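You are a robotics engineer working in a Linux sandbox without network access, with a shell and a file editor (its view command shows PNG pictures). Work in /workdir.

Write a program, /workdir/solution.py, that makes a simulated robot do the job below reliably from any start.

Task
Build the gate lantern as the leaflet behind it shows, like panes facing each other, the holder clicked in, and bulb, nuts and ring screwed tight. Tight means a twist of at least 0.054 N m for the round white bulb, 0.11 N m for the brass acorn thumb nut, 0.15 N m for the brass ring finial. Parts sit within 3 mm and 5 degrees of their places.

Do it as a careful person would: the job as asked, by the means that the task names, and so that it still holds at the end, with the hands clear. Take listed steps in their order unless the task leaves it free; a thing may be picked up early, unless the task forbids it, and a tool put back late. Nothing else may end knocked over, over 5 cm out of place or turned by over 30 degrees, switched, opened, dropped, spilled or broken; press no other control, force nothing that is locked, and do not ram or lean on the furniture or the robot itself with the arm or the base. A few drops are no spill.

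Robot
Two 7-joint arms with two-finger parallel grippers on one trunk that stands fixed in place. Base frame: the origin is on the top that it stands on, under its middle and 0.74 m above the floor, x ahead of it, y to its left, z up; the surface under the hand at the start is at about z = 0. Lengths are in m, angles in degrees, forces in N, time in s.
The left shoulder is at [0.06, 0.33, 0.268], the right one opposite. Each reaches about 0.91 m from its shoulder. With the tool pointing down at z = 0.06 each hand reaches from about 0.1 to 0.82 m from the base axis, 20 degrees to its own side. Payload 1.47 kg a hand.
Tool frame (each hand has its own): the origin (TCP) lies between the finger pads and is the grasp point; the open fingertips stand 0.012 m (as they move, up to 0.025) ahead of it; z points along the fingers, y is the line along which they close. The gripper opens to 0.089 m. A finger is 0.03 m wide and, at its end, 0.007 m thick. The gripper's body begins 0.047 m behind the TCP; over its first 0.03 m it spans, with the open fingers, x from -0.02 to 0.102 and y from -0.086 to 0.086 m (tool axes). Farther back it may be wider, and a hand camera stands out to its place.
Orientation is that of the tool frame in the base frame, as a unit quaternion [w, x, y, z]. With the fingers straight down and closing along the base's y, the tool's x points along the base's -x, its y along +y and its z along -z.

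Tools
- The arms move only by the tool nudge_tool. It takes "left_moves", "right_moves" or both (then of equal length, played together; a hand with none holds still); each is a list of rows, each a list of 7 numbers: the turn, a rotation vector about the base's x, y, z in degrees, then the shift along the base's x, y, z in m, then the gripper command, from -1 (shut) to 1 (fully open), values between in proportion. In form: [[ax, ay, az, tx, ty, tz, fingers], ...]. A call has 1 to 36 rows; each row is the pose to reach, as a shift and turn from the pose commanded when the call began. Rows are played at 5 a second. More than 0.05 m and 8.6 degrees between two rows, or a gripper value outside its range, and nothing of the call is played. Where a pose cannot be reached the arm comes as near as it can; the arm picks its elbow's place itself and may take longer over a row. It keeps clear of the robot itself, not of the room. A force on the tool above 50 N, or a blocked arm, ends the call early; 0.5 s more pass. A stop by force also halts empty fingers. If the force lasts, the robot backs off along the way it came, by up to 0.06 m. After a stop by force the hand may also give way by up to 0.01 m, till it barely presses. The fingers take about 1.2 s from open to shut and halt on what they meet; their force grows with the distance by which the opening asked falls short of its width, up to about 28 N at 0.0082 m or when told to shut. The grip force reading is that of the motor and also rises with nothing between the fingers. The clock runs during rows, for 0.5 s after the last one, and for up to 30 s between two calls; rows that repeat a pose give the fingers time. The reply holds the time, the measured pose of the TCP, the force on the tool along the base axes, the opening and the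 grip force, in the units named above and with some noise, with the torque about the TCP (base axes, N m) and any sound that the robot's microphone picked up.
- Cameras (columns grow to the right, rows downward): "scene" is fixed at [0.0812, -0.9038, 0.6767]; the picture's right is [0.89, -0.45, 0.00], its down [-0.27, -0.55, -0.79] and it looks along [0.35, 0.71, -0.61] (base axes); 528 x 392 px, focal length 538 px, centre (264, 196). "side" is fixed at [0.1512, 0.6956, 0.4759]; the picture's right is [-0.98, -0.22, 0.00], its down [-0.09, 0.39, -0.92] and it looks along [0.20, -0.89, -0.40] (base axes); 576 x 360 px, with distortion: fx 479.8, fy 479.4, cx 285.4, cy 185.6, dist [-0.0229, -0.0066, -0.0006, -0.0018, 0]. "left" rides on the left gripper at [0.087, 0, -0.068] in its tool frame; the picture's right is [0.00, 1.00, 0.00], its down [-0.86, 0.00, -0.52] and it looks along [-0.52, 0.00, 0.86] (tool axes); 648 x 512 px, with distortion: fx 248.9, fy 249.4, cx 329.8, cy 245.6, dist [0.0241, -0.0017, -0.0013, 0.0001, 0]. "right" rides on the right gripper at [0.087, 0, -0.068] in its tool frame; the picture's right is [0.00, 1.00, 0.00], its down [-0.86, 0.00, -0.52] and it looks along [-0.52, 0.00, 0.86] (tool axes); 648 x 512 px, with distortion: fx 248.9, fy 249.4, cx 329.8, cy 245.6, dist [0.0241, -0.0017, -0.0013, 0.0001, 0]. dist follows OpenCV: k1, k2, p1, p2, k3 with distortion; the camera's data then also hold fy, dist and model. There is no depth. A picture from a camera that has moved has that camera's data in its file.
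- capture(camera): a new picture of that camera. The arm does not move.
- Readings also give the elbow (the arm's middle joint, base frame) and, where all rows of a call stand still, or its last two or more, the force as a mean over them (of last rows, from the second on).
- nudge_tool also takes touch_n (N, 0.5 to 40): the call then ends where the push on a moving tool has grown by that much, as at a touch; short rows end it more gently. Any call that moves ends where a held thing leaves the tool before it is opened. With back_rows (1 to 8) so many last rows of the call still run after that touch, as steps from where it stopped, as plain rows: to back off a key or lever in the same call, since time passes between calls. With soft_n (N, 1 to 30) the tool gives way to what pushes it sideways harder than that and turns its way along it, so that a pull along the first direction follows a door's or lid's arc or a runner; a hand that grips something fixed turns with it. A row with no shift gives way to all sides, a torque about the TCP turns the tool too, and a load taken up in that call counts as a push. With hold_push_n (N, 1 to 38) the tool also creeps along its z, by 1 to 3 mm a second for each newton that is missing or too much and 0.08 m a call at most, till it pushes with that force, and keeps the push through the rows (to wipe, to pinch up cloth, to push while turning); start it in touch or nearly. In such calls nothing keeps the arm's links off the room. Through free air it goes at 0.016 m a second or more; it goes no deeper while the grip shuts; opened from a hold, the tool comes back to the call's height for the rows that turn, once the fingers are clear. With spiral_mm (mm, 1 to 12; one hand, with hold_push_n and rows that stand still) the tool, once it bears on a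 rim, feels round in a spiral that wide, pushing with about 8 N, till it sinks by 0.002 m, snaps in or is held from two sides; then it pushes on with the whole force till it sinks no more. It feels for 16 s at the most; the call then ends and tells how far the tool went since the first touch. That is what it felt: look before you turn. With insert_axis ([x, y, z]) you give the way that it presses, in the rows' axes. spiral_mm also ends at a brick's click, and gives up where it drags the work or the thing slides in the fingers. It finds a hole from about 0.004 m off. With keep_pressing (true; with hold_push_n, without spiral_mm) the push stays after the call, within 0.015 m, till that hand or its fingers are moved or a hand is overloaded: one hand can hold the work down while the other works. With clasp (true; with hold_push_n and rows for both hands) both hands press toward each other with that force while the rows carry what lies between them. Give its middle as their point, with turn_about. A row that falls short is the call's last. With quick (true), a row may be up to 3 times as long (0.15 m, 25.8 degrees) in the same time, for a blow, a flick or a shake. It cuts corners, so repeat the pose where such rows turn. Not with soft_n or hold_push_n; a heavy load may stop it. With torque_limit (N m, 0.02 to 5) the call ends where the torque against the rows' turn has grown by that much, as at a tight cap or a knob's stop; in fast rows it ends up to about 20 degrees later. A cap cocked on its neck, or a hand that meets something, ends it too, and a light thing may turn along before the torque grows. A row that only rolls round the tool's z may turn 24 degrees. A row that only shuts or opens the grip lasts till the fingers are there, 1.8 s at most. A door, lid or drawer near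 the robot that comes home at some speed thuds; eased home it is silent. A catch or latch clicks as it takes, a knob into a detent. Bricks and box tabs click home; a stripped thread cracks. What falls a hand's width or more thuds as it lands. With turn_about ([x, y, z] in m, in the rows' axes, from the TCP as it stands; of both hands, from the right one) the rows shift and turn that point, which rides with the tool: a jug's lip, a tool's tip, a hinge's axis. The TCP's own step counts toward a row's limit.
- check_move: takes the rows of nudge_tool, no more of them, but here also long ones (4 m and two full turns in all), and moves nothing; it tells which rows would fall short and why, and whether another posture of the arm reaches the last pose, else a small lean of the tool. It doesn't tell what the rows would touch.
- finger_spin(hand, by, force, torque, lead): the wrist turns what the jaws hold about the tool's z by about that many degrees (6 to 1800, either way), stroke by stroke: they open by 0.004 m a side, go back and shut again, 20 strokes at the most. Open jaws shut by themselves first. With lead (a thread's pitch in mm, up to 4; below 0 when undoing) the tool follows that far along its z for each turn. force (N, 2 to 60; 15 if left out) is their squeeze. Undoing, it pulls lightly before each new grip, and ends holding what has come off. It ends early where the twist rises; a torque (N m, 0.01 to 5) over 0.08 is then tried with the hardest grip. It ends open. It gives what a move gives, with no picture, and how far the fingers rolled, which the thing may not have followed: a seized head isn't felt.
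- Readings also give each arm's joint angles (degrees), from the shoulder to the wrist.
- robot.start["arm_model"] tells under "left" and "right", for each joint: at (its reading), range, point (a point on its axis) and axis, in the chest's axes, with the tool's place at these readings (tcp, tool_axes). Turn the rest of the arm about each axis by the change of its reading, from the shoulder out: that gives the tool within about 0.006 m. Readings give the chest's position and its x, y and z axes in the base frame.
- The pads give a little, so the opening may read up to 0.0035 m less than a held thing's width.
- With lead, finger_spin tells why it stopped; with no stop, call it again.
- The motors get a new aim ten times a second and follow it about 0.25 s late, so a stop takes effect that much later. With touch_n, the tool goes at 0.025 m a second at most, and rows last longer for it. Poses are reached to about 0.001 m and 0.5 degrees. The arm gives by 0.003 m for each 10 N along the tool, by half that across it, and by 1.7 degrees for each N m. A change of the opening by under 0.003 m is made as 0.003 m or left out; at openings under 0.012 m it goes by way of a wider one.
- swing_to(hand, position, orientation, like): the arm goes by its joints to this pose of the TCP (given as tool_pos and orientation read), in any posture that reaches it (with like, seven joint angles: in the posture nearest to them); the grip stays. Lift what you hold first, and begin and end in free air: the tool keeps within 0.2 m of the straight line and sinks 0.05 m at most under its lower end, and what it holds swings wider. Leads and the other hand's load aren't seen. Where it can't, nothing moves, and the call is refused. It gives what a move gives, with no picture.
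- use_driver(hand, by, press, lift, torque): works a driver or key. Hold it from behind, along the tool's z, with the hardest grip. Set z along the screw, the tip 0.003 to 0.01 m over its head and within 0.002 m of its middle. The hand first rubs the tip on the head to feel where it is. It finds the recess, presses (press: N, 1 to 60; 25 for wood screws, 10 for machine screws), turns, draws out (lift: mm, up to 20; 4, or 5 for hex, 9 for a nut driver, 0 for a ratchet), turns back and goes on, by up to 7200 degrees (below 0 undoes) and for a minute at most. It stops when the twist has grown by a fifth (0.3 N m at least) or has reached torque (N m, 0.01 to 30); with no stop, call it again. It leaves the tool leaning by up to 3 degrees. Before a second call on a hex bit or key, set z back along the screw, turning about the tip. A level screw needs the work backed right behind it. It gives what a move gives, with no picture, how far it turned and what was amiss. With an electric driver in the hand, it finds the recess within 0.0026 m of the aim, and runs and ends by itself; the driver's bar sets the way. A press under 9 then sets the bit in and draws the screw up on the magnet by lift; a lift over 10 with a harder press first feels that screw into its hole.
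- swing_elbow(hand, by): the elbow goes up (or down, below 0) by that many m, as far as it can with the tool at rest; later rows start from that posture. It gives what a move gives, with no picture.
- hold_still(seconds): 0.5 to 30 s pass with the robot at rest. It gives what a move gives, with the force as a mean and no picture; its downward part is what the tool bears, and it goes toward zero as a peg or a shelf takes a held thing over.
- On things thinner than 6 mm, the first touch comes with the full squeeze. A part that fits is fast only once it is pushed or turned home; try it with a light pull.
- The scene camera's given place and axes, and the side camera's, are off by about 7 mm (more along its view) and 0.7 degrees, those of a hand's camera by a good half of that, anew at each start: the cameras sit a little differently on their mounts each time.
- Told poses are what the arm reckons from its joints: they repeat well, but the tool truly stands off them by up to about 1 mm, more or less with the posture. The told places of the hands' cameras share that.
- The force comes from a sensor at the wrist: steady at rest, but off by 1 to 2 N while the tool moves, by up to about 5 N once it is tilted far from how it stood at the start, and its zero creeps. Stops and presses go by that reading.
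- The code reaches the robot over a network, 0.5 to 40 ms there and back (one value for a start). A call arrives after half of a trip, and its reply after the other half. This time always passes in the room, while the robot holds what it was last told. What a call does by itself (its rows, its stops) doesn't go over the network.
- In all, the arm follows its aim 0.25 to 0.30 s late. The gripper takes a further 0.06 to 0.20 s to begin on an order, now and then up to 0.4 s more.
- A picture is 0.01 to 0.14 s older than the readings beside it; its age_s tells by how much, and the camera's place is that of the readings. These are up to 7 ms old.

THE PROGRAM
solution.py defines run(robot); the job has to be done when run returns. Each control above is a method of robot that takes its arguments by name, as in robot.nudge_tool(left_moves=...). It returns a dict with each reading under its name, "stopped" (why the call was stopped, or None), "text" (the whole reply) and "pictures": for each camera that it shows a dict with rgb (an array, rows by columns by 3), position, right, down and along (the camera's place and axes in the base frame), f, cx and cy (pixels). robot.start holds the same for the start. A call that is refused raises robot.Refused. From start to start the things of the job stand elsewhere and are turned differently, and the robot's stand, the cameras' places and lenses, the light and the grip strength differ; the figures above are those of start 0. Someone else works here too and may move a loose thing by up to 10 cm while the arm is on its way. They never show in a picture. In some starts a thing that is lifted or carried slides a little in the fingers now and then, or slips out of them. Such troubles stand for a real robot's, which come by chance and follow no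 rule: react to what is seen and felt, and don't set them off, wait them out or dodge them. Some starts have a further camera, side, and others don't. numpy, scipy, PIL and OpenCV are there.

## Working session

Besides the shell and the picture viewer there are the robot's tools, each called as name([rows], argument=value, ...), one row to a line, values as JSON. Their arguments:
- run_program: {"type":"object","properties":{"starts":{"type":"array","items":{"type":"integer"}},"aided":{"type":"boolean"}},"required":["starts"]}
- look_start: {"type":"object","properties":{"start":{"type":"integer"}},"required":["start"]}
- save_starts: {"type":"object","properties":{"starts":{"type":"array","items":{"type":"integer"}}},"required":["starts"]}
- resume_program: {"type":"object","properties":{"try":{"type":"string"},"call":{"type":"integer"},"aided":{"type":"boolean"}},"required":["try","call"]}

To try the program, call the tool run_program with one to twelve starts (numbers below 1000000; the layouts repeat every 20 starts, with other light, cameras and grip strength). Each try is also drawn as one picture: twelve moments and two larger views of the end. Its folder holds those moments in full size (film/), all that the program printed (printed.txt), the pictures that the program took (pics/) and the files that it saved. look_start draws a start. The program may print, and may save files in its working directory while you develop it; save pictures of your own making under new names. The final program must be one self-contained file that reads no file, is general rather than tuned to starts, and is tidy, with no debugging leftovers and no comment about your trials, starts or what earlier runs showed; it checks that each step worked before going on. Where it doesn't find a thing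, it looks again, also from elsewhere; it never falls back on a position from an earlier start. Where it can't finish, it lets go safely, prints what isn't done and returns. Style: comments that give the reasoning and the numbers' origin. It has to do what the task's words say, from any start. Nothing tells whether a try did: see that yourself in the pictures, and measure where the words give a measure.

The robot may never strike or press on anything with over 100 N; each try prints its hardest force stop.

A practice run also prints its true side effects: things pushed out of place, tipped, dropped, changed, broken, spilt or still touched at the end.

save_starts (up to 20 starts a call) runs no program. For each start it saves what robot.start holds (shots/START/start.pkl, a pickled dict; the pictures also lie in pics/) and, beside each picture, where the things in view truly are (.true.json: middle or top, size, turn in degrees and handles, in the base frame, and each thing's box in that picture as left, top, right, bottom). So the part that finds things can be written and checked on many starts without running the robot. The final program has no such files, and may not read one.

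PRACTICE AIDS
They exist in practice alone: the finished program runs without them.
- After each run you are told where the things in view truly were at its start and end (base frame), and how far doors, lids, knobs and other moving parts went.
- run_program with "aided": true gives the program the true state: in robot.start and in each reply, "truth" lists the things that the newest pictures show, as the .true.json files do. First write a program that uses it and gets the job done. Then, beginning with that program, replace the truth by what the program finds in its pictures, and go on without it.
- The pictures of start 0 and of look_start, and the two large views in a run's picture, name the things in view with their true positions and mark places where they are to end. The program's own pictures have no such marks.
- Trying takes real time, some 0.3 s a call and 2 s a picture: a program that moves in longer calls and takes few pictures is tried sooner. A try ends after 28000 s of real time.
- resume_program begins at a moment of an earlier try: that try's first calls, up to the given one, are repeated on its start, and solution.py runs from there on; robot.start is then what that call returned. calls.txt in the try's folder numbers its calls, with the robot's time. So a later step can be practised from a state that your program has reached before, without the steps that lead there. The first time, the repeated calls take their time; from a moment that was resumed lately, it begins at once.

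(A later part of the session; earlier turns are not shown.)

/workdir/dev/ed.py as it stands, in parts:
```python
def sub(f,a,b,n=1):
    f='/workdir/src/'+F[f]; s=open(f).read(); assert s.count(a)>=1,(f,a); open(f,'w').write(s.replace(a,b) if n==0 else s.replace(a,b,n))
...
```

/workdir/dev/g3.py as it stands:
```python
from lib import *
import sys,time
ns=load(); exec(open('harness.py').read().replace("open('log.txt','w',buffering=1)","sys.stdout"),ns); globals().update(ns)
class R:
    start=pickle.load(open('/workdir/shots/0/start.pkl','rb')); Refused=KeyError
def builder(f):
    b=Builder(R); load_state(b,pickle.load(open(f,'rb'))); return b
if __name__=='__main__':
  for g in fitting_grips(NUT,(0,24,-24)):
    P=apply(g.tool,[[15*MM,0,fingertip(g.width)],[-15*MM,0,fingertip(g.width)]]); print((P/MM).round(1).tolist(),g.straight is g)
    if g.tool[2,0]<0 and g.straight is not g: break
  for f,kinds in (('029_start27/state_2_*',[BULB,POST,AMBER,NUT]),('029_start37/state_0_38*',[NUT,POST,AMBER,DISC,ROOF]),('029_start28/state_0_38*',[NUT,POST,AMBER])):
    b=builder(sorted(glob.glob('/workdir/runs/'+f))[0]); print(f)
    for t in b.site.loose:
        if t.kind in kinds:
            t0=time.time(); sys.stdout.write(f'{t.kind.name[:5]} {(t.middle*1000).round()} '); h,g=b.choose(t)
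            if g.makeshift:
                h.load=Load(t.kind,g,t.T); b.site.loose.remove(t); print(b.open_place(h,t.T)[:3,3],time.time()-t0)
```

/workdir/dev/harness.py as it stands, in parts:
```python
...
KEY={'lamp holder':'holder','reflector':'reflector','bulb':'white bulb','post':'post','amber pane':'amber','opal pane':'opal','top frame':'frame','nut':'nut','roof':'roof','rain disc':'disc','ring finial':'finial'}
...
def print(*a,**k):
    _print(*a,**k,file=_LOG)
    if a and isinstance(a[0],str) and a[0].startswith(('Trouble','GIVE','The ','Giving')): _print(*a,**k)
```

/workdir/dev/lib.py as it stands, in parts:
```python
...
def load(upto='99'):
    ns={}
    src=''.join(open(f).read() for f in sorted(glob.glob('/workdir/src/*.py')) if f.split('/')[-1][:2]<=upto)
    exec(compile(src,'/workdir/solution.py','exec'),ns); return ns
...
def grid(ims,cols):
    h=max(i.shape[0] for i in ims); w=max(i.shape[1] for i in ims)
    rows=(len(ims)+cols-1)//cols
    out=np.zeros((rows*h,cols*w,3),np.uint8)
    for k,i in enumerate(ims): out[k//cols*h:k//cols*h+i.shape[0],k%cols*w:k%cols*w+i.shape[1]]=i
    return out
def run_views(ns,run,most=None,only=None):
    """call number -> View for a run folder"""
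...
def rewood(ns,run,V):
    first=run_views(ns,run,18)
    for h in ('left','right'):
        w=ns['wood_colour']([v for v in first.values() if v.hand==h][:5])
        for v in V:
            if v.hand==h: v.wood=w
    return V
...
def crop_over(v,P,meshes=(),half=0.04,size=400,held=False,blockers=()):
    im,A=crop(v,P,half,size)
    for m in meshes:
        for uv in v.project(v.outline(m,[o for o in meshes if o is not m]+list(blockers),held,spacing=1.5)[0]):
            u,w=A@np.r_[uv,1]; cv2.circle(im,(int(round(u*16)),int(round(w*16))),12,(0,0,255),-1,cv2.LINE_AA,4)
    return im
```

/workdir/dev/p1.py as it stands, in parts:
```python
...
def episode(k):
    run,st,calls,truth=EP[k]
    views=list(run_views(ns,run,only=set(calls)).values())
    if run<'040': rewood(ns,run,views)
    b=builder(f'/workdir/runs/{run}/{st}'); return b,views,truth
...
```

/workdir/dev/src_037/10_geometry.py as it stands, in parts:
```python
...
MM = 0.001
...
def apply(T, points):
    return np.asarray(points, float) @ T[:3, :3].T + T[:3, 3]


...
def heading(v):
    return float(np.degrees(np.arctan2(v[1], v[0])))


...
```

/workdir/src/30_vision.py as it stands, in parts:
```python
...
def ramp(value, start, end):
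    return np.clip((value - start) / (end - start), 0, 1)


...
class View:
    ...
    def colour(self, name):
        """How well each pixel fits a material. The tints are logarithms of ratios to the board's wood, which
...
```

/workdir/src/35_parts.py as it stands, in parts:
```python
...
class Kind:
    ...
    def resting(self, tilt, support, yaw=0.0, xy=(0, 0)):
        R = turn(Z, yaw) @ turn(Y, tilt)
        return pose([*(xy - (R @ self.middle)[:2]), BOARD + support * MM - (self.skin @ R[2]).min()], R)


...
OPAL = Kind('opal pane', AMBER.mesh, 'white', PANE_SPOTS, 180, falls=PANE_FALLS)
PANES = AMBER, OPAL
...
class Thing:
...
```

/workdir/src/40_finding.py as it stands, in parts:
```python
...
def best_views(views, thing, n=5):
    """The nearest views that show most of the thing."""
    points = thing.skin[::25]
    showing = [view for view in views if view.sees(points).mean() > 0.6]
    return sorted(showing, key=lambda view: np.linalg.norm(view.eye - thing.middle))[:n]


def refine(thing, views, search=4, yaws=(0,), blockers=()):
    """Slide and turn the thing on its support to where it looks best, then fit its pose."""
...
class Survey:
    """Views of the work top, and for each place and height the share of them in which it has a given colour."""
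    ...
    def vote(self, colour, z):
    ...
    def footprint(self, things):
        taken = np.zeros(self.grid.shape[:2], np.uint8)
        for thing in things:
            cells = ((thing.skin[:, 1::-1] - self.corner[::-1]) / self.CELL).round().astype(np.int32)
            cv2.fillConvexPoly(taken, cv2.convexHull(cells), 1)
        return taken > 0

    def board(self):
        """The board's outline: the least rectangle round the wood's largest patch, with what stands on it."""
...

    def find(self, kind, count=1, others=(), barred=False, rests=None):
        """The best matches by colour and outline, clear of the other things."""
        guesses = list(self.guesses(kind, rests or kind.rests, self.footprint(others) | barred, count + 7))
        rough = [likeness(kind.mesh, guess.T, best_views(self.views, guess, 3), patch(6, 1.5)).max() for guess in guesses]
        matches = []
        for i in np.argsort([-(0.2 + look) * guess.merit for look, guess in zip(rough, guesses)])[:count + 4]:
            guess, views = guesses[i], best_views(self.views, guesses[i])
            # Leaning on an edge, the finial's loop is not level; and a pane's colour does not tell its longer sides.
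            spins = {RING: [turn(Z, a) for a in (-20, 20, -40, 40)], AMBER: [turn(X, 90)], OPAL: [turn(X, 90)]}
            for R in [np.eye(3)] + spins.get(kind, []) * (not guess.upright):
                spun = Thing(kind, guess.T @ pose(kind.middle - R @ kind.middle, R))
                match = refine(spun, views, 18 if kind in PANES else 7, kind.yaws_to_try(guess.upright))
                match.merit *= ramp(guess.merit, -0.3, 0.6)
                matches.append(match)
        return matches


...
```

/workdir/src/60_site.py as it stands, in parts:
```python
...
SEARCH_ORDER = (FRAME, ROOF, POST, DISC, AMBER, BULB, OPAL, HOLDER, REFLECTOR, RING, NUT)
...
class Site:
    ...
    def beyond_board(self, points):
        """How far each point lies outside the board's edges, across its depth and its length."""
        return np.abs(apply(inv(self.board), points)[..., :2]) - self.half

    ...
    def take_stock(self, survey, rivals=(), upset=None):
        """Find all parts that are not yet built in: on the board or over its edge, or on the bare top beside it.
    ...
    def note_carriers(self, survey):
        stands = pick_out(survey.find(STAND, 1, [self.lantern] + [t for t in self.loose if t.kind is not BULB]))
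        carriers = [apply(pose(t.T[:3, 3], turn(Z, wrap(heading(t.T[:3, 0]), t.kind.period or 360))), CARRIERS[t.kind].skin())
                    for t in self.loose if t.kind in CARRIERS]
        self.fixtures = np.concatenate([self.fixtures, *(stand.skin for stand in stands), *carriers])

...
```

```bash
cd /workdir && cat dev/harness.py dev/r3.py dev/build.py dev/p1.py dev/m3.py dev/lib.py dev/ed.py
```

```text
import pickle, os, time, traceback, sys
class Proxy:
    def __init__(s,robot,n=0): s.r=robot; s.start=robot.start; s.Refused=robot.Refused; s.n=n; s.verbose=True
    def __getattr__(s,name):
        if name.startswith('__'): raise AttributeError(name)
        def f(**kw):
            s.n+=1
            rep=getattr(s.r,name)(**kw)
            if name=='capture': print(f'   [{s.n}] capture {kw["camera"]}'); return rep
            if name=='check_move': print(f'   [{s.n}] check',rep['text'][:300].replace('\n',' ')); return rep
            h=kw.get('hand') or ('left' if 'left_moves' in kw else 'right')
            opts={k:v for k,v in kw.items() if not k.endswith('moves') and k!='hand'}
            rows=kw.get(h+'_moves'); known=('time','left_','right_','chest')
            extra=' '.join(l for l in rep['text'].split('\n') if l.strip() and not l.startswith(known) and 'joints allow' not in l)
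            extra=extra.replace("the force on the tool changed by as much as was asked; the commanded pose now lies on the row's line, as far along as the tool got",'TOUCH').replace(' (left hand)','').replace(' (right hand)','')
            print(f'   [{s.n}] t={rep["time"]:.1f} {name[:5]} {h[0]} {len(rows) if rows else ""} {opts or ""} p={(np.array(rep[h+"_tool_pos"])*1000).round(1).tolist()} F={rep[h+"_wrist_force"]} Mz={rep[h+"_moment"][2]} w={rep[h+"_opening"]*1000:.1f}/{rep[h+"_grasp_force"]} j={np.round(rep[h+"_joint angles"]).astype(int).tolist()} ez={rep[h+"_elbow"][2]:.2f} {extra[:400]}')
            if 'truth' in rep and BUILDER: watch(BUILDER[0],rep,h)
            return rep
        return f
BUILDER=[]; LAST={}
KEY={'lamp holder':'holder','reflector':'reflector','bulb':'white bulb','post':'post','amber pane':'amber','opal pane':'opal','top frame':'frame','nut':'nut','roof':'roof','rain disc':'disc','ring finial':'finial'}
def watch(b,rep,h):
    hand=[x for x in b.hands if x.name==h][0]; L=hand.load
    if 'DROP' in LAST and LAST['DROP'][0]>0:
        LAST['DROP'][0]-=1; tr=[t for t in rep['truth'] if KEY[LAST['DROP'][1]] in t['name']]
        if LAST['DROP'][0]%6==0: print('    FELL',[(t['centre'],t['yaw'],t['tilt']) for t in tr])
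    if not L: LAST.pop(h,None); return
    w,x,y,z=rep[h+'_orientation']; T=pose(rep[h+'_tool_pos']+hand.bias,Rotation.from_quat([x,y,z,w]).as_matrix())
    tr=[t for t in rep['truth'] if KEY[L.kind.name] in t['name']]
    if 'left the tool' in rep['text']: LAST['DROP']=[19,L.kind.name]; print('Trouble-DROP',L.kind.name,'tool',T[:3,3].round(3),'foot z',round((T@L.T)[2,3],3))
    if not tr: return
    mid=apply(T@L.T,L.kind.middle); t=min(tr,key=lambda t:np.linalg.norm(t['centre']-mid))
    if np.linalg.norm(t['centre']-mid)>0.03: return
    off=apply(inv(T),t['centre'])/MM; tilt=t['tilt']-angle_between((T@L.T)[:3,2],Z)
    if h in LAST and LAST[h][0] is L and (abs(off-LAST[h][1])>(4.5,4.5,2)).any() and not L.on_guide+(L.kind in THREADS)==2: print('Trouble-SLIDE',L.kind.name,(off-LAST[h][1]).round(1),'tilt',t['tilt'],'foot z',round((T@L.T)[2,3],3))
    LAST[h]=(L,off)
KINDS={k.name:k for k in list(globals().values()) if isinstance(k,Kind)}
def save_state(b,robot,tag):
    s=b.site
    st=dict(v=2,n=robot.n,hands=[dict(mount=h.mount,wood=h.wood,bias=h.bias,aim=h.aim,command=h.command,load=h.load and (h.load.kind.name,h.load.grip.__dict__,h.load.T,h.load.home)) for h in b.hands],
      site=dict(board=s.board,half=s.half,fixtures=s.fixtures.astype(np.float32),plugs=np.packbits(s.plugs),shape=s.plugs.shape,T=s.lantern.T,loose=[(t.kind.name,t.T) for t in s.loose],filled=[(SEATS.index(q),T) for q,T in s.filled.items()]))
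    pickle.dump(st,open(f'state_{tag}.pkl','wb')); print(f'STATE {tag} at call {robot.n}')
def load_state(b,st):
    for h,d in zip(b.hands,st['hands']):
        h.mount,h.wood,h.bias,h.aim,h.command=d['mount'],d['wood'],d['bias'],d['aim'],d['command']; h.read(h.robot.start)
        if d['load']:
            g=Grip(np.eye(4),0.01); g.__dict__.update(d['load'][1]); g.straight=g; h.load=Load(KINDS[d['load'][0]],g,(d['load']+(None,))[3]); h.load.T=d['load'][2]
    d=st['site']; s=b.site=Site.__new__(Site); s.board,s.half,s.fixtures=d['board'],d['half'],d['fixtures']
    s.plugs=np.unpackbits(d['plugs'])[:d['shape'][0]*d['shape'][1]].reshape(d['shape'])>0; s.grid=Survey([]).grid
    s.lantern=Thing(BASE,d['T']); s.filled={}; s.loose=[Thing(KINDS[k],T) for k,T in d['loose']]
    Q=np.eye(4) if 'v' in st else pose(R=turn(Z,90))
    for t in s.loose: t.T=t.T@Q if t.kind in PANES else t.T
    for i,T in d['filled']: s.fill(SEATS[i],T@Q if SEATS[i].kind in PANES else T)
_look=Hand.look
def look(self):
    aim,p=self.aim,self.p; v=_look(self)
    if 0: print('      cam-aim',((v.tool-aim)[:3,3]*1000).round(2),rotvec(v.tool[:3,:3]@aim[:3,:3].T).round(2),'bias',(self.bias*1000).round(2))
    LOOKS.append(dict(n=self.robot.n,hand=self.name,mount=self.mount,opening=self.opening,wood=self.wood,load=self.load and (self.load.kind.name,self.load.T)))
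    pickle.dump(LOOKS,open('looks.pkl','wb'))
    return v
Hand.look=look; LOOKS=[]
def begin(robot):
    robot=Proxy(robot,STATE['n'] if STATE else 0); b=Builder(robot); BUILDER.append(b)
    if STATE: load_state(b,STATE)
    return robot,b

def instrument(b,robot):
    _fit,_fetch=b.fit_part,b.fetch
    def fit_part(seat):
        i=SEATS.index(seat); save_state(b,robot,f'{i}_{robot.n}'); print('== SEAT',i,seat.kind.name); return _fit(seat)
    b.fit_part=fit_part
_run=run
_print=print; _LOG=open('log.txt','w',buffering=1)
def print(*a,**k):
    _print(*a,**k,file=_LOG)
    if a and isinstance(a[0],str) and a[0].startswith(('Trouble','GIVE','The ','Giving')): _print(*a,**k)
def run(robot):
    robot,b=begin(robot); instrument(b,robot)
    try:
        if not STATE: b.persist(b.get_bearings)
        for seat in SEATS:
            if seat not in b.site.filled: b.persist(b.fit_part,seat)
        print('The lantern is built.')
    except Trouble as t: print('GIVE UP',t)
    b.clear_hands()
"""build.py [dev_run.py [state.pkl]]"""
import glob,sys,base64,zlib
src=''.join(open(f).read() for f in sorted(glob.glob('/workdir/src/*.py')))
if len(sys.argv)>1:
    src+='\n\n'+open('/workdir/dev/harness.py').read()
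    if len(sys.argv)>2: src+='\nimport base64,zlib\nSTATE=pickle.loads(zlib.decompress(base64.b64decode(%r)))\n'%base64.b64encode(zlib.compress(open(sys.argv[2],'rb').read()))
    else: src+='\nSTATE=None\n'
    src+=open(sys.argv[1]).read()
open('/workdir/solution.py','w').write(src)
compile(src,'solution.py','exec')
"""fallen panes offline"""
from g3 import *
import re
EP=[]
for f in sorted(glob.glob('/workdir/runs/041_*')):
    for l in open(f+'/log.txt'):
        m=re.match(r'The panes (\d+) (\d+) (.*)',l)
        if m: EP.append((f.split('/')[-1],'state_a.pkl',range(int(m[1]),int(m[2])+1),eval(m[3])))
EP.append(('040_start55','state_a.pkl',range(64,90),{('a',0.347,0.294,0.056,-90,3),('o',0.316,0.293,0.045,-90,42),('a',0.205,0.295,0.056,-90,0),('o',0.415,0.295,0.056,-90,0)}))
EP.append(('037_start49','state_10_302.pkl',range(314,345),{('o',0.427,0.243,0.036,-88,90)}))
def episode(k):
    run,st,calls,truth=EP[k]
    views=list(run_views(ns,run,only=set(calls)).values())
    if run<'040': rewood(ns,run,views)
    b=builder(f'/workdir/runs/{run}/{st}'); return b,views,truth
if __name__=='__main__':
  ns['print']=lambda *a,**k:0
  for k in map(int,sys.argv[1:]):
   for c,*p,yaw,tilt in sorted(EP[k][3]):
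    if tilt<10: continue
    b,views,truth=episode(k); s=b.site; S=Survey(views); t0=time.process_time(); kind=AMBER if c=='a' else OPAL
    s.take_stock(S,upset=kind)
    ts=[t for t in s.loose if t.kind is kind]
    t=min(ts,key=lambda t:np.linalg.norm(t.middle-p),default=None)
    ns['_print'](k,c,p,tilt,t and (((t.middle-p)/MM).round(),round(angle_between(t.T[:3,2],Z)),round(heading(t.T[:3,1])),round(float(t.merit),2)),'others',[(u.kind.name[0],(u.middle*1000).round().tolist(),round(float(u.merit),2)) for u in s.loose if u.kind in PANES and u is not t],round(time.process_time()-t0),flush=True)
"""initial survey regression against saved states"""
from g3 import *
import os,builtins; ns['print_']=ns['print']
for f in sorted(sum((glob.glob('/workdir/runs/'+p) for p in sys.argv[1:]),[])):
    st=sorted(glob.glob(f+'/state_0_*.pkl'),key=lambda s:int(s.split('_')[-1][:-4]))
    if not st: continue
    run=f.split('/')[-1]; ref=builder(st[0]).site
    V=run_views(ns,run,18); views=rewood(ns,run,list(V.values())); t0=time.process_time()
    for v in views: v.m=inv(v.told)@v.T
    first=[v for h in ('left','right') for v in [v for v in views if v.hand==h][:5]]
    for v in first: v.remount(np.eye(4))
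    base=pick_out(Survey(first).find(BASE),least=LIKE/2)
    for v in first: v.remount(v.m)
    s=Survey(views); site=Site(s,ref.lantern.T)
    ns['print']=lambda *a,**k:0; site.take_stock(s); n=len(site.fixtures); site.note_carriers(s)
    bad=[]
    for t in ref.loose:
        d=min([np.linalg.norm(t.middle-u.middle) for u in site.loose if u.kind is t.kind] or [9])
        if d>2*MM: bad.append((t.kind.name,round(float(d/MM),1)))
    ns['_print'](run[-11:],[(round(float(np.linalg.norm(b.T[:2,3]-ref.lantern.T[:2,3])/MM)),round(float(b.merit),2)) for b in base],(site.half*1000).round(),len(site.loose),len(site.fixtures)-n,int(site.plugs.sum()),int(ref.plugs.sum()),bad,'least',min((round(float(t.merit),2),t.kind.name[:4]) for t in site.loose),flush=True)
import glob,pickle,json
import numpy as np, cv2
def load(upto='99'):
    ns={}
    src=''.join(open(f).read() for f in sorted(glob.glob('/workdir/src/*.py')) if f.split('/')[-1][:2]<=upto)
    exec(compile(src,'/workdir/solution.py','exec'),ns); return ns
def overlay(view,items,scale=4,crop=None,pad=12,size=None):
    """items: list of meshes (world)"""
    pts=[]
    for m in items:
        P=view.outline(m,[o for o in items if o is not m],spacing=1.5)[0]
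        pts.append(view.project(P))
    allp=np.concatenate(pts)
    h,w=view.smooth.shape[:2]
    if crop is None:
        if len(allp)==0: crop=(0,0,w,h)
        else: crop=(max(0,int(allp[:,0].min())-pad),max(0,int(allp[:,1].min())-pad),min(w,int(allp[:,0].max())+pad),min(h,int(allp[:,1].max())+pad))
    x0,y0,x1,y1=crop
    if size: scale=size/max(x1-x0,y1-y0)
    im=np.clip(255*(view.smooth[y0:y1,x0:x1,::-1]/255)**0.75,0,255).astype(np.uint8)
    im=cv2.resize(im,None,fx=scale,fy=scale,interpolation=cv2.INTER_CUBIC)
    for uv in allp:
        u,v=(uv-[x0,y0]+0.5)*scale-0.5
        cv2.circle(im,(int(round(u*16)),int(round(v*16))),12,(0,0,255) ,-1,cv2.LINE_AA,4)
    if size:
        out=np.zeros((size,size,3),np.uint8); out[:im.shape[0],:im.shape[1]]=im[:size,:size]; im=out
    return im
def grid(ims,cols):
    h=max(i.shape[0] for i in ims); w=max(i.shape[1] for i in ims)
    rows=(len(ims)+cols-1)//cols
    out=np.zeros((rows*h,cols*w,3),np.uint8)
    for k,i in enumerate(ims): out[k//cols*h:k//cols*h+i.shape[0],k%cols*w:k%cols*w+i.shape[1]]=i
    return out
def run_views(ns,run,most=None,only=None):
    """call number -> View for a run folder"""
    import os
    L=pickle.load(open(f'/workdir/runs/{run}/looks.pkl','rb'))
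    fs=sorted((f for f in glob.glob(f'/workdir/runs/{run}/pics/*.json') if not os.path.basename(f).startswith('000') and 'true' not in f and ('left' in f or 'right' in f)),key=lambda f:int(os.path.basename(f).split('_')[0]))
    fs=fs[-len(L):] if len(fs)>len(L) else fs
    out={}; final={l['hand']:l for l in L}
    for l,f in list(zip(L,fs))[:most]:
        if only and l['n'] not in only: continue
        pic=json.load(open(f)); pic['rgb']=cv2.imread(f[:-5]+'.png')[...,::-1]
        v=ns['View'](pic,final[l['hand']]['mount'],l['opening']); v.wood=final[l['hand']]['wood']; v.load=l['load']; v.hand=l['hand']; v.raw=pic['rgb']; out[l['n']]=v
    return out
def rewood(ns,run,V):
    first=run_views(ns,run,18)
    for h in ('left','right'):
        w=ns['wood_colour']([v for v in first.values() if v.hand==h][:5])
        for v in V:
            if v.hand==h: v.wood=w
    return V
def crop(v,P,half=0.04,size=400,gamma=0.7):
    c=v.project(P); r=half*249/max((np.linalg.inv(v.T)@np.r_[P,1])[2],0.04)
    A=np.float32([[size/(2*r),0,-(c[0]-r)*size/(2*r)],[0,size/(2*r),-(c[1]-r)*size/(2*r)]])
    im=cv2.warpAffine(np.ascontiguousarray(v.raw),A,(size,size),flags=cv2.INTER_CUBIC)
    return (255*(im[...,::-1]/255)**gamma).astype(np.uint8).copy(),A
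def crop_over(v,P,meshes=(),half=0.04,size=400,held=False,blockers=()):
    im,A=crop(v,P,half,size)
    for m in meshes:
        for uv in v.project(v.outline(m,[o for o in meshes if o is not m]+list(blockers),held,spacing=1.5)[0]):
            u,w=A@np.r_[uv,1]; cv2.circle(im,(int(round(u*16)),int(round(w*16))),12,(0,0,255),-1,cv2.LINE_AA,4)
    return im
def sub(f,a,b,n=1):
    f='/workdir/src/'+F[f]; s=open(f).read(); assert s.count(a)>=1,(f,a); open(f,'w').write(s.replace(a,b) if n==0 else s.replace(a,b,n))
def between(f,a,b,new):
    f='/workdir/src/'+F[f]; s=open(f).read(); i=s.index(a); j=s.index(b,i) if b else len(s); open(f,'w').write(s[:i]+new+s[j:])
import os
F={int(n[:2]):n for n in os.listdir('/workdir/src')}
```

```bash
cd /workdir/dev && cat > e7.py <<'EOF'
from ed import *
sub(40,'''    def find(self, kind, count=1, others=(), barred=False, rests=None):
        """The best matches by colour and outline, clear of the other things."""
        guesses = list(self.guesses(kind, rests or kind.rests, self.footprint(others) | barred, count + 7))
''','''    def coloured(self, thing, barred):
        """The share of a thing's spots that have its colour."""
        spots = apply(thing.T, thing.kind.spots)
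        cells = np.clip((spots[:, :2] - self.corner) / self.CELL, 0, np.array(barred.shape) - 1).round().astype(int)
        return np.mean([self.vote(thing.kind.colour, z)[i, j] * ~barred[i, j] for z, (i, j) in zip(spots[:, 2], cells)])

    def find(self, kind, count=1, others=(), barred=False, rests=None):
        """The best matches by colour and outline, clear of the other things."""
        barred = self.footprint(others) | barred
        guesses = list(self.guesses(kind, rests or kind.rests, barred, count + 7))
''')
sub(40,'''match.merit *= ramp(guess.merit, -0.3, 0.6)''','''match.merit *= ramp(self.coloured(match, barred), -0.3, 0.6)''')
EOF
PYTHONPATH=.:$PYTHONPATH python e7.py && (PYTHONPATH=.:$PYTHONPATH timeout 570 python p1.py 0 1 2 3 4 5 > o1.txt 2>&1 & PYTHONPATH=.:$PYTHONPATH timeout 570 python p1.py 6 7 8 9 10 11 12 13 > o2.txt 2>&1; wait; cat o1.txt o2.txt)
```

```text
0 a [0.239, 0.366, 0.057] 56 (array([ 1., -1.,  2.]), 56, 90, 0.64) others [('o', [414.0, 344.0, 56.0], 0.62), ('o', [483.0, 137.0, 56.0], 0.65), ('a', [309.0, 341.0, 55.0], 0.44)] 50
0 a [0.307, 0.343, 0.048] 37 (array([ 2., -2.,  7.]), 66, -97, 0.44) others [('o', [414.0, 344.0, 56.0], 0.62), ('o', [483.0, 137.0, 56.0], 0.65), ('a', [240.0, 365.0, 59.0], 0.64)] 51
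1 a [0.239, 0.366, 0.057] 56 (array([ 1., -1.,  1.]), 56, 90, 0.65) others [('o', [483.0, 134.0, 56.0], 0.67), ('a', [222.0, 376.0, 38.0], 0.45), ('o', [474.0, 345.0, 14.0], 0.93)] 95
1 a [0.307, 0.343, 0.048] 37 (array([-67.,  22.,  10.]), 56, 90, 0.65) others [('o', [483.0, 134.0, 56.0], 0.67), ('a', [222.0, 376.0, 38.0], 0.45), ('o', [474.0, 345.0, 14.0], 0.93)] 88
1 o [0.474, 0.345, 0.014] 90 (array([-0.,  0., -0.]), 90, -90, 0.93) others [('a', [240.0, 365.0, 58.0], 0.65), ('a', [222.0, 376.0, 38.0], 0.45)] 85
2 a [0.289, 0.348, 0.057] 56 (array([ 1., -2.,  4.]), 53, 89, 0.71) others [('o', [330.0, 345.0, 56.0], 0.63), ('a', [275.0, 346.0, 51.0], 0.47), ('o', [425.0, 370.0, 47.0], 0.77)] 56
2 o [0.424, 0.37, 0.045] 42 (array([1., 0., 2.]), 41, -90, 0.77) others [('a', [392.0, 346.0, 56.0], 0.55), ('a', [290.0, 346.0, 61.0], 0.71), ('o', [105.0, -306.0, 7.0], 0.37)] 54
3 a [0.296, 0.347, 0.036] 90 (array([ 1.,  4., 34.]), 58, 87, 0.42) others [('a', [415.0, 356.0, 35.0], 0.76), ('o', [114.0, 317.0, 9.0], 0.37), ('o', [107.0, -311.0, 7.0], 0.35)] 52
6 o [0.316, 0.293, 0.045] 42 (array([-1., -2.,  5.]), 39, 90, 0.73) others [('a', [206.0, 294.0, 56.0], 0.71), ('a', [349.0, 293.0, 56.0], 0.6)] 15
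7 o [0.427, 0.243, 0.036] 90 (array([ 1., -1., -1.]), 91, -89, 0.94) others [] 45
Traceback (most recent call last):
  File "/workdir/dev/p1.py", line 19, in <module>
    for c,*p,yaw,tilt in sorted(EP[k][3]):
                                ~~^^^
IndexError: list index out of range
```

```bash
cd /workdir/dev && cat r8.py g3.py && grep -h "The panes" ../runs/041_*/log.txt && cat > p2.py <<'EOF'
from p1 import *
k=int(sys.argv[1]); b,views,truth=episode(k)
print([(t.kind.name,(t.middle*1000).round()) for t in b.site.loose if t.kind in PANES], b.site.board[:3,3], b.site.half)
P=np.array(eval(sys.argv[2]))
th=Thing(OPAL,OPAL.resting(0,0,float(sys.argv[3]),P[:2]))
vs=best_views(views,th,6)
cv2.imwrite('/workdir/v/p2.png',grid([crop_over(v,P,[],half=0.09,size=400) for v in vs],3))
EOF
PYTHONPATH=.:$PYTHONPATH python p2.py 0 "[0.483,0.137,0.056]" 0
```

```text
def run(robot):
    """drop two panes, then take overview pictures"""
    robot,b=begin(robot); b.get_bearings(); save_state(b,robot,'a')
    rng=np.random.default_rng(int(abs(robot.start['left_tool_pos'][0])*1e6))
    panes=[t for t in b.site.loose if t.kind in PANES]; rng.shuffle(panes)
    for k,t in enumerate(panes):
        try:
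            hand=b.fetch(t)
            up=rng.uniform(0.03,0.12); hand.go(raised(hand.aim,up))
            hand.go(shifted(hand.aim,[rng.choice([-1,1])*rng.uniform(0.002,0.02),rng.uniform(-0.01,0.03),0]))
            hand.load=None; hand.fingers(0.014); hand.wait(hand.aim)
        except Trouble as e:
            print('Trouble',e); b.clear_hands()
        if k%2:
            n=robot.n; views=[v for hand in b.hands for v in b.overview(hand)]
            tr=[t for rep in TRUTHS[-10:] for t in rep if 'pane' in t['name']]
            print('The panes',n,robot.n,{(t['name'][:1],*t['centre'],t['yaw'],t['tilt']) for t in tr})
TRUTHS=[]
_w=watch
def watch(b,rep,h): TRUTHS.append(rep['truth']); _w(b,rep,h)
from lib import *
import sys,time
ns=load(); exec(open('harness.py').read().replace("open('log.txt','w',buffering=1)","sys.stdout"),ns); globals().update(ns)
class R:
    start=pickle.load(open('/workdir/shots/0/start.pkl','rb')); Refused=KeyError
def builder(f):
    b=Builder(R); load_state(b,pickle.load(open(f,'rb'))); return b
if __name__=='__main__':
  for g in fitting_grips(NUT,(0,24,-24)):
    P=apply(g.tool,[[15*MM,0,fingertip(g.width)],[-15*MM,0,fingertip(g.width)]]); print((P/MM).round(1).tolist(),g.straight is g)
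    if g.tool[2,0]<0 and g.straight is not g: break
  for f,kinds in (('029_start27/state_2_*',[BULB,POST,AMBER,NUT]),('029_start37/state_0_38*',[NUT,POST,AMBER,DISC,ROOF]),('029_start28/state_0_38*',[NUT,POST,AMBER])):
    b=builder(sorted(glob.glob('/workdir/runs/'+f))[0]); print(f)
    for t in b.site.loose:
        if t.kind in kinds:
            t0=time.time(); sys.stdout.write(f'{t.kind.name[:5]} {(t.middle*1000).round()} '); h,g=b.choose(t)
            if g.makeshift:
                h.load=Load(t.kind,g,t.T); b.site.loose.remove(t); print(b.open_place(h,t.T)[:3,3],time.time()-t0)
The panes 72 95 {('a', 0.307, 0.343, 0.048, -90.0, 37), ('a', 0.239, 0.366, 0.057, -90.0, 56), ('o', 0.277, 0.345, 0.056, -90.0, 3), ('o', 0.415, 0.345, 0.056, -90.0, 0)}
The panes 117 138 {('o', 0.474, 0.345, 0.014, -90.0, 90), ('a', 0.307, 0.343, 0.048, -90.0, 37), ('a', 0.239, 0.366, 0.057, -90.0, 56), ('o', 0.277, 0.345, 0.056, -90.0, 3)}
The panes 69 92 {('o', 0.327, 0.345, 0.056, -90.0, 3), ('o', 0.424, 0.37, 0.045, -90.0, 42), ('a', 0.289, 0.348, 0.057, -90.0, 56), ('a', 0.393, 0.345, 0.056, -90.0, 3)}
The panes 113 136 {('a', 0.414, 0.356, 0.034, -90.0, 66), ('o', 0.414, 0.371, 0.031, -91.0, 66), ('o', 0.34, 0.347, 0.056, -90.0, 6), ('a', 0.296, 0.347, 0.036, -90.0, 90)}
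The panes 65 88 {('a', 0.19, 0.239, 0.01, -90.0, 101), ('o', 0.274, 0.236, 0.031, -90.0, 66), ('a', 0.395, 0.245, 0.056, -90.0, 0), ('o', 0.465, 0.245, 0.056, -90.0, 0)}
The panes 109 132 {('a', 0.19, 0.239, 0.01, -90.0, 101), ('o', 0.424, 0.26, 0.037, -91.0, 87), ('o', 0.274, 0.236, 0.031, -90.0, 66), ('a', 0.408, 0.243, 0.035, -92.0, 93)}
[('amber pane', array([345., 344.,  56.])), ('amber pane', array([204., 343.,  56.])), ('opal pane', array([413., 344.,  56.])), ('opal pane', array([483., 134.,  56.]))] [0.32100003 0.04499997 0.012     ] [0.15899997 0.35899994]
```

View /workdir/v/p2.png

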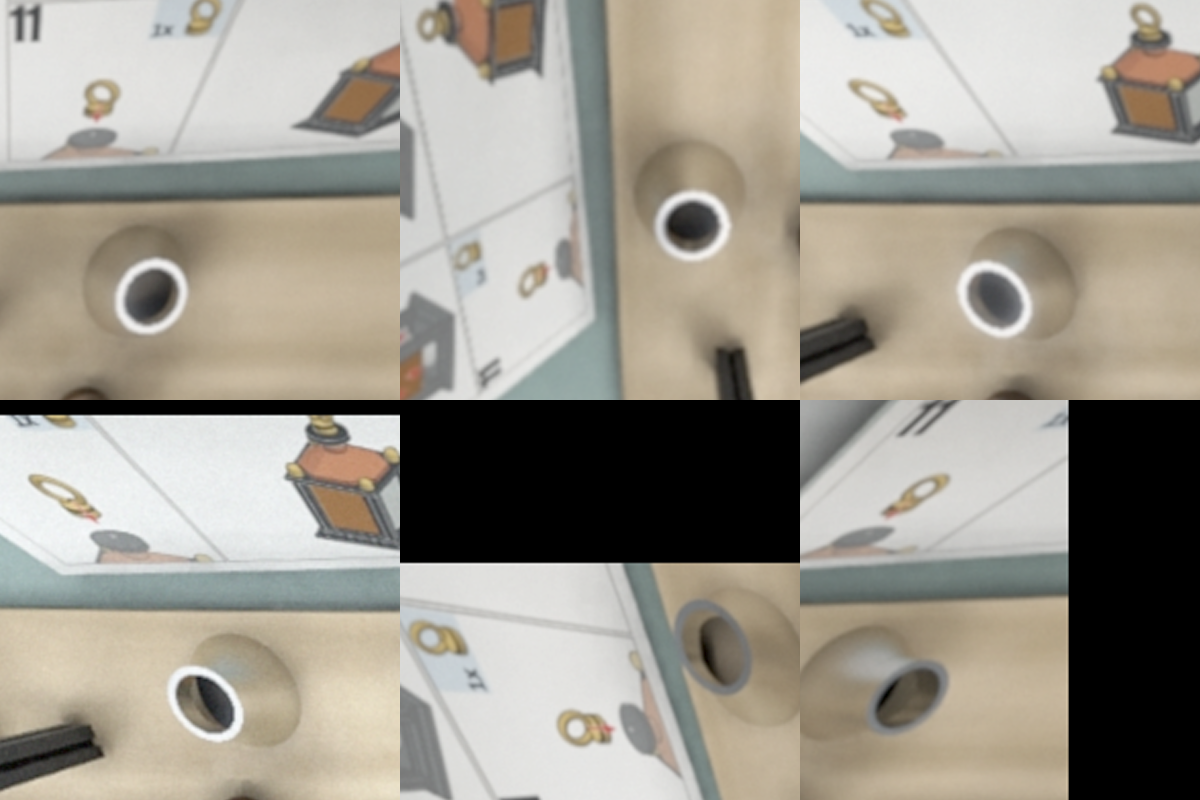

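```bash
cd /workdir && ls shots | tr '\n' ' '; ls shots/8 shots/8/pics; python - <<'EOF'
import json,glob
f=sorted(glob.glob('/workdir/shots/8/pics/*.true.json'))
for g in f:
    d=json.load(open(g)); print(g,type(d),len(d))
d=json.load(open(f[0])); print(json.dumps(d)[:900])
EOF
ls runs/041_start48 runs/037_start49 | head -80; ls runs | grep -v '^0[01]' | tr '\n' ' '
```

```text
0 1 10 11 12 13 14 15 16 17 18 19 2 3 4 5 6 7 8 9 shots/8:
pics
start.pkl

shots/8/pics:
000_left.json
000_left.png
000_left.true.json
000_right.json
000_right.png
000_right.true.json
000_scene.json
000_scene.png
000_scene.true.json
000_side.json
000_side.png
000_side.true.json
/workdir/shots/8/pics/000_left.true.json <class 'dict'> 2
/workdir/shots/8/pics/000_right.true.json <class 'dict'> 2
/workdir/shots/8/pics/000_scene.true.json <class 'dict'> 2
/workdir/shots/8/pics/000_side.true.json <class 'dict'> 2
{"time_s": 0.0, "things": [{"name": "silver cone reflector", "centre": [0.441, 0.152, 0.032], "size": [0.059, 0.059, 0.04], "yaw": -13.0, "tilt": 0, "foot_top_z": [0.012, 0.052], "box": [10, 164, 83, 211]}, {"name": "grooved corner post", "centre": [0.205, 0.255, 0.06], "size": [0.018, 0.018, 0.095], "yaw": -90.0, "tilt": 0, "foot_top_z": [0.012, 0.107]}, {"name": "amber pane", "centre": [0.205, 0.345, 0.056], "size": [0.079, 0.003, 0.088], "yaw": -90.0, "tilt": 0, "foot_top_z": [0.012, 0.1]}, {"name": "grooved corner post", "centre": [0.275, 0.255, 0.06], "size": [0.018, 0.018, 0.095], "yaw": -90.0, "tilt": 0, "foot_top_z": [0.012, 0.107], "box": [-20, -15, 82, 38]}, {"name": "opal pane", "centre": [0.275, 0.345, 0.056], "size": [0.079, 0.003, 0.088], "yaw": -90.0, "tilt": 0, "foot_top_z": [0.012, 0.1], "box": [29, -4, 199, 32]}, {"name": "grooved corner post", "centre": [0.345, 0.255, 
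runs/037_start49:
calls.txt
film
film.png
log.txt
looks.pkl
pics
printed.txt
solution.py
state_0_44.pkl
state_10_302.pkl
state_10_343.pkl
state_10_378.pkl
state_10_412.pkl
state_10_456.pkl
state_10_490.pkl
state_10_526.pkl
state_1_71.pkl
state_2_88.pkl
state_3_118.pkl
state_4_136.pkl
state_5_152.pkl
state_5_192.pkl
state_6_210.pkl
state_7_227.pkl
state_8_259.pkl
state_9_277.pkl

runs/041_start48:
calls.txt
film
film.png
log.txt
looks.pkl
pics
printed.txt
solution.py
state_a.pkl
020_start9 021_start9 022_start9 023_start9 024_start9 025_start9 026_start9 027_start0 027_start10 027_start16 027_start6 028_start16 029_start21 029_start22 029_start23 029_start24 029_start25 029_start27 029_start28 029_start29 029_start31 029_start32 029_start37 029_start39 030_start21 030_start22 030_start23 030_start27 030_start28 030_start29 030_start32 030_start36 030_start37 030_start39 031_start7 032_start41 032_start42 032_start44 032_start45 032_start48 032_start52 032_start53 032_start57 032_start58 032_start59 033_start45 034_start34 034_start35 034_start43 034_start46 035_start34 035_start35 035_start47 036_start34 036_start35 036_start47 037_start49 037_start50 037_start54 037_start55 037_start56 037_start60 037_start63 037_start66 037_start67 037_start72 038_start63 039_start63 040_start21 040_start48 040_start50 040_start55 041_start48 041_start54 041_start56 
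```

```bash
cd /workdir/dev && cat > m4.py <<'EOF'
"""initial survey against the layout's truth"""
from g3 import *
import os
def truth(lay):
    out={}
    for f in glob.glob(f'/workdir/shots/{lay}/pics/*.true.json'):
        for t in json.load(open(f))['things']: out[t['name'],tuple(t['centre'])]=t
    return list(out.values())
def first(f):
    st=sorted(glob.glob(f+'/state_0_*.pkl'),key=lambda s:int(s.split('_')[-1][:-4]))+glob.glob(f+'/state_a.pkl')
    if not st: return
    run=f.split('/')[-1]; ref=builder(st[0]).site
    L=pickle.load(open(f+'/looks.pkl','rb'))
    if len(L)<18 or L[0]['n']>8: return
    views=rewood(ns,run,list(run_views(ns,run,18).values())); return run,ref,views
if __name__=='__main__':
  fs=sorted(sum((glob.glob('/workdir/runs/'+p) for p in sys.argv[2:]),[]))
  for f in fs[int(sys.argv[1])::2]:
    r=first(f)
    if not r: continue
    run,ref,views=r; t0=time.process_time()
    s=Survey(views); site=Site(s,ref.lantern.T)
    ns['print']=lambda *a,**k:0; site.take_stock(s); n=len(site.fixtures); site.note_carriers(s)
    bad=[]; tr=truth(int(run.split('start')[1])%20)
    for u in site.loose:
        d=min([np.linalg.norm((t['centre']-u.middle)[:2]) for t in tr if KEY[u.kind.name] in t['name']] or [9])
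        if d>3*MM: bad.append((u.kind.name[:5],(u.middle*1000).round().tolist(),round(float(d/MM)),round(float(u.merit),2)))
    ns['_print'](run[:3],run[9:],len(site.loose),len(site.fixtures)-n,bad,'least',min((round(float(t.merit),2),t.kind.name[:4]) for t in site.loose),round(time.process_time()-t0),flush=True)
EOF
export PYTHONPATH=.:$PYTHONPATH; (timeout 570 python m4.py 0 '04*' '037*' '036*' '034*' '032*' > o1.txt 2>&1 & timeout 570 python m4.py 1 '04*' '037*' '036*' '034*' '032*' > o2.txt 2>&1; wait; cat o1.txt o2.txt)
```

```text
032 41 19 6642 [('ring ', [449.0, -357.0, 22.0], 9000, 0.58), ('nut', [196.0, -290.0, 21.0], 75, 0.7), ('nut', [181.0, -364.0, 20.0], 148, 0.65)] least (0.52, 'opal') 27
032 44 19 6642 [('ring ', [406.0, -394.0, 21.0], 9000, 0.5), ('nut', [244.0, -289.0, 20.0], 54, 0.69), ('nut', [226.0, -358.0, 20.0], 120, 0.63)] least (0.47, 'opal') 26
032 48 19 6642 [('ring ', [450.0, -291.0, 20.0], 9000, 0.52), ('nut', [190.0, -208.0, 21.0], 73, 0.69), ('nut', [196.0, -246.0, 20.0], 111, 0.61)] least (0.39, 'opal') 28
032 53 19 6642 [('ring ', [434.0, -380.0, 21.0], 9000, 0.53), ('nut', [264.0, -329.0, 20.0], 96, 0.74), ('nut', [245.0, -290.0, 20.0], 55, 0.68)] least (0.49, 'opal') 28
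032 58 19 6642 [('ring ', [343.0, -367.0, 13.0], 9000, 0.48), ('nut', [245.0, -241.0, 21.0], 56, 0.75), ('nut', [245.0, -296.0, 21.0], 111, 0.68)] least (0.47, 'opal') 28
037 55 19 6642 [('ring ', [387.0, -259.0, 21.0], 9000, 0.56), ('nut', [196.0, -238.0, 21.0], 53, 0.74), ('nut', [180.0, -296.0, 20.0], 112, 0.65)] least (0.4, 'opal') 27
037 60 19 5898 [('ring ', [519.0, -469.0, 20.0], 9000, 0.49), ('nut', [258.0, -444.0, 20.0], 110, 0.59), ('nut', [246.0, -391.0, 21.0], 56, 0.56)] least (0.47, 'opal') 26
037 66 19 6642 [('ring ', [409.0, -471.0, 15.0], 9000, 0.51), ('nut', [246.0, -341.0, 20.0], 56, 0.74), ('nut', [246.0, -395.0, 20.0], 110, 0.72)] least (0.51, 'ring') 28
037 72 19 6642 [('ring ', [480.0, -358.0, 14.0], 9000, 0.49), ('nut', [205.0, -402.0, 20.0], 117, 0.77), ('nut', [194.0, -340.0, 21.0], 55, 0.73)] least (0.36, 'opal') 26
040 48 18 4868 [('ring ', [450.0, -291.0, 20.0], 9000, 0.51), ('nut', [190.0, -208.0, 21.0], 73, 0.68), ('nut', [195.0, -246.0, 20.0], 111, 0.64)] least (0.51, 'ring') 33
040 55 19 6642 [('ring ', [387.0, -259.0, 21.0], 9000, 0.54), ('nut', [195.0, -239.0, 20.0], 54, 0.68), ('nut', [181.0, -295.0, 20.0], 111, 0.66)] least (0.4, 'opal') 28
041 54 19 6642 [('ring ', [422.0, -211.0, 21.0], 9000, 0.61), ('nut', [225.0, -236.0, 20.0], 103, 0.71), ('nut', [245.0, -190.0, 20.0], 55, 0.7)] least (0.5, 'opal') 29
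032 42 19 6642 [('ring ', [403.0, -535.0, 19.0], 9000, 0.55), ('nut', [195.0, -389.0, 21.0], 54, 0.75), ('nut', [188.0, -453.0, 20.0], 118, 0.75)] least (0.44, 'opal') 27
032 45 19 6642 [('ring ', [465.0, -364.0, 21.0], 9000, 0.58), ('nut', [194.0, -340.0, 20.0], 55, 0.67), ('nut', [195.0, -396.0, 21.0], 111, 0.66)] least (0.54, 'opal') 25
032 52 19 6642 [('ring ', [481.0, -362.0, 18.0], 9000, 0.59), ('nut', [204.0, -403.0, 20.0], 118, 0.8), ('nut', [194.0, -339.0, 21.0], 54, 0.72)] least (0.57, 'opal') 28
032 57 19 5898 [('ring ', [452.0, -493.0, 20.0], 9000, 0.56), ('nut', [197.0, -389.0, 21.0], 54, 0.71), ('nut', [207.0, -442.0, 20.0], 108, 0.7)] least (0.42, 'opal') 29
032 59 19 6642 [('ring ', [354.0, -404.0, 20.0], 9000, 0.4), ('nut', [242.0, -288.0, 20.0], 53, 0.6), ('nut', [244.0, -346.0, 21.0], 111, 0.58)] least (0.4, 'ring') 28
037 49 19 6642 [('ring ', [376.0, -435.0, 9.0], 9000, 0.43), ('nut', [245.0, -291.0, 21.0], 56, 0.75), ('nut', [245.0, -346.0, 21.0], 111, 0.69)] least (0.43, 'ring') 27
037 54 19 5898 [('ring ', [422.0, -211.0, 22.0], 9000, 0.6), ('nut', [225.0, -236.0, 21.0], 103, 0.75), ('nut', [245.0, -190.0, 21.0], 55, 0.72)] least (0.49, 'opal') 28
037 56 19 6642 [('ring ', [458.0, -352.0, 21.0], 9000, 0.57), ('nut', [245.0, -290.0, 21.0], 55, 0.77), ('nut', [259.0, -363.0, 20.0], 129, 0.77)] least (0.49, 'opal') 27
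037 63 19 6642 [('opal ', [532.0, -56.0, 44.0], 212, 0.34), ('ring ', [484.0, -532.0, 10.0], 9000, 0.47), ('nut', [246.0, -390.0, 21.0], 55, 0.79), ('nut', [235.0, -443.0, 20.0], 108, 0.77)] least (0.34, 'opal') 31
037 67 18 5612 [('ring ', [531.0, -258.0, 15.0], 9000, 0.5), ('nut', [245.0, -190.0, 21.0], 55, 0.7), ('nut', [239.0, -230.0, 21.0], 95, 0.67)] least (0.5, 'ring') 32
040 21 19 6642 [('ring ', [447.0, -357.0, 22.0], 9000, 0.57), ('nut', [194.0, -290.0, 21.0], 75, 0.72), ('nut', [179.0, -363.0, 20.0], 147, 0.64)] least (0.4, 'opal') 28
040 50 19 6642 [('ring ', [448.0, -394.0, 20.0], 9000, 0.55), ('nut', [249.0, -360.0, 20.0], 139, 0.71), ('nut', [244.0, -289.0, 20.0], 68, 0.7)] least (0.54, 'opal') 27
041 48 18 4868 [('ring ', [449.0, -291.0, 19.0], 9000, 0.52), ('nut', [190.0, -208.0, 21.0], 73, 0.68), ('nut', [195.0, -246.0, 20.0], 111, 0.65)] least (0.52, 'ring') 33
041 56 19 6642 [('ring ', [458.0, -351.0, 23.0], 9000, 0.57), ('nut', [259.0, -363.0, 21.0], 129, 0.76), ('nut', [245.0, -291.0, 21.0], 56, 0.74)] least (0.51, 'opal') 28
```

```bash
cd /workdir/dev && cat > m5.py <<'EOF'
from m4 import *
ns['print']=lambda *a,**k:0; P=ns['_print']
for run in sys.argv[1:]:
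    run,ref,views=first('/workdir/runs/'+run); s=Survey(views); site=Site(s,ref.lantern.T)
    tr=[t['centre'] for t in truth(int(run.split('start')[1])%20) if 'opal' in t['name']]; P(run,tr)
    others=[site.lantern]+[t for t in ref.loose if t.kind in SEARCH_ORDER[:6]]
    flat=np.dstack([s.grid,np.zeros(s.grid.shape[:2])]); barred=s.footprint(others)|(site.beyond_board(flat).max(-1)>0)
    for g in s.guesses(OPAL,OPAL.rests,barred,9): P('  guess',(g.middle*1000).round(),round(heading(g.T[:3,1])),round(float(g.merit),2))
    for m in s.find(OPAL,2,others,barred): P('  match',(m.middle*1000).round(),round(heading(m.T[:3,1])),round(float(m.merit),2),round(s.coloured(m,barred),2))
    ims=[]
    for c in tr:
        th=Thing(OPAL,OPAL.resting(0,0,0,c[:2])); vs=best_views(views,th); m=refine(th,vs); P('  true',(m.middle*1000).round(),round(heading(m.T[:3,1])),round(float(m.merit),2),round(s.coloured(m,barred),2))
        ims+=[crop_over(v,th.middle,[th.mesh],half=0.075,size=300) for v in vs]
    cv2.imwrite(f'/workdir/v/m5_{run}.png',grid(ims,5))
EOF
export PYTHONPATH=.:$PYTHONPATH; python m5.py 041_start48 037_start63 037_start67
```

```text
041_start48 [[0.275, 0.345, 0.056], [0.415, 0.345, 0.056]]
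  guess [414. 348.  56.] 90 0.57
  guess [476. 126.  56.] 90 0.41
  guess [476. 138.  56.] 90 0.4
  guess [476. 112.  56.] 90 0.39
  guess [478.   8.  56.] 90 0.36
  guess [478.  -4.  56.] 90 0.36
  guess [478.  30.  56.] 90 0.34
  guess [478.  54.  56.] 90 0.32
  guess [372. 196.  56.] 142 0.27
  match [413. 344.  56.] 89 0.57 0.54
  match [482. -21.  56.] 90 0.13 0.0
  match [483. 134.  56.] 87 0.14 0.0
  match [482. 109.  56.] 90 0.13 0.0
  match [481.  19.  56.] 92 0.14 0.0
  match [481. 102.  56.] 90 0.1 0.0
  true [274. 344.  56.] 90 0.6 0.24
  true [413. 344.  56.] 89 0.61 0.54
037_start63 [[0.325, 0.145, 0.056], [0.465, 0.145, 0.056]]
  guess [464. 146.  56.] 90 0.67
  guess [ 528. -178.   56.] 90 0.55
  guess [ 528. -168.   56.] 90 0.55
  guess [ 528. -118.   56.] 90 0.44
  guess [ 528. -106.   56.] 90 0.42
  guess [528. -94.  56.] 90 0.39
  guess [528. -58.  56.] 90 0.37
  guess [528. -70.  56.] 90 0.37
  guess [528. -82.  56.] 90 0.37
  match [466. 145.  56.] 90 0.76 0.59
  match [528. -86.  56.] 90 0.31 0.34
  match [528. -74.  56.] 90 0.32 0.35
  match [530. -85.  56.] 93 0.14 0.04
  match [ 531. -161.   56.] 90 0.07 0.0
  match [531. -84.  56.] 90 0.14 0.0
  true [326. 145.  56.] 90 0.76 0.24
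  true [465. 145.  56.] 90 0.82 0.59
037_start67 [[0.325, 0.345, 0.056], [0.465, 0.345, 0.056]]
  guess [464. 348.  56.] 90 0.65
  guess [464. 360.  56.] 90 0.61
  guess [528.  14.  56.] 90 0.48
  guess [528. 142.  56.] 90 0.45
  guess [528. 130.  56.] 90 0.44
  guess [528. 154.  56.] 90 0.44
  guess [528. 106.  56.] 90 0.4
  guess [528.  92.  56.] 90 0.38
  guess [528.  80.  56.] 90 0.37
  match [465. 346.  56.] 90 0.69 0.55
  match [465. 346.  56.] 90 0.69 0.55
  match [530. 151.  56.] 90 0.16 0.0
  match [530. 123.  56.] 90 0.15 0.0
  match [530. 125.  56.] 90 0.14 0.0
  match [530. 123.  56.] 90 0.15 0.0
  true [325. 346.  56.] 90 0.69 0.27
  true [465. 346.  56.] 90 0.73 0.55
```

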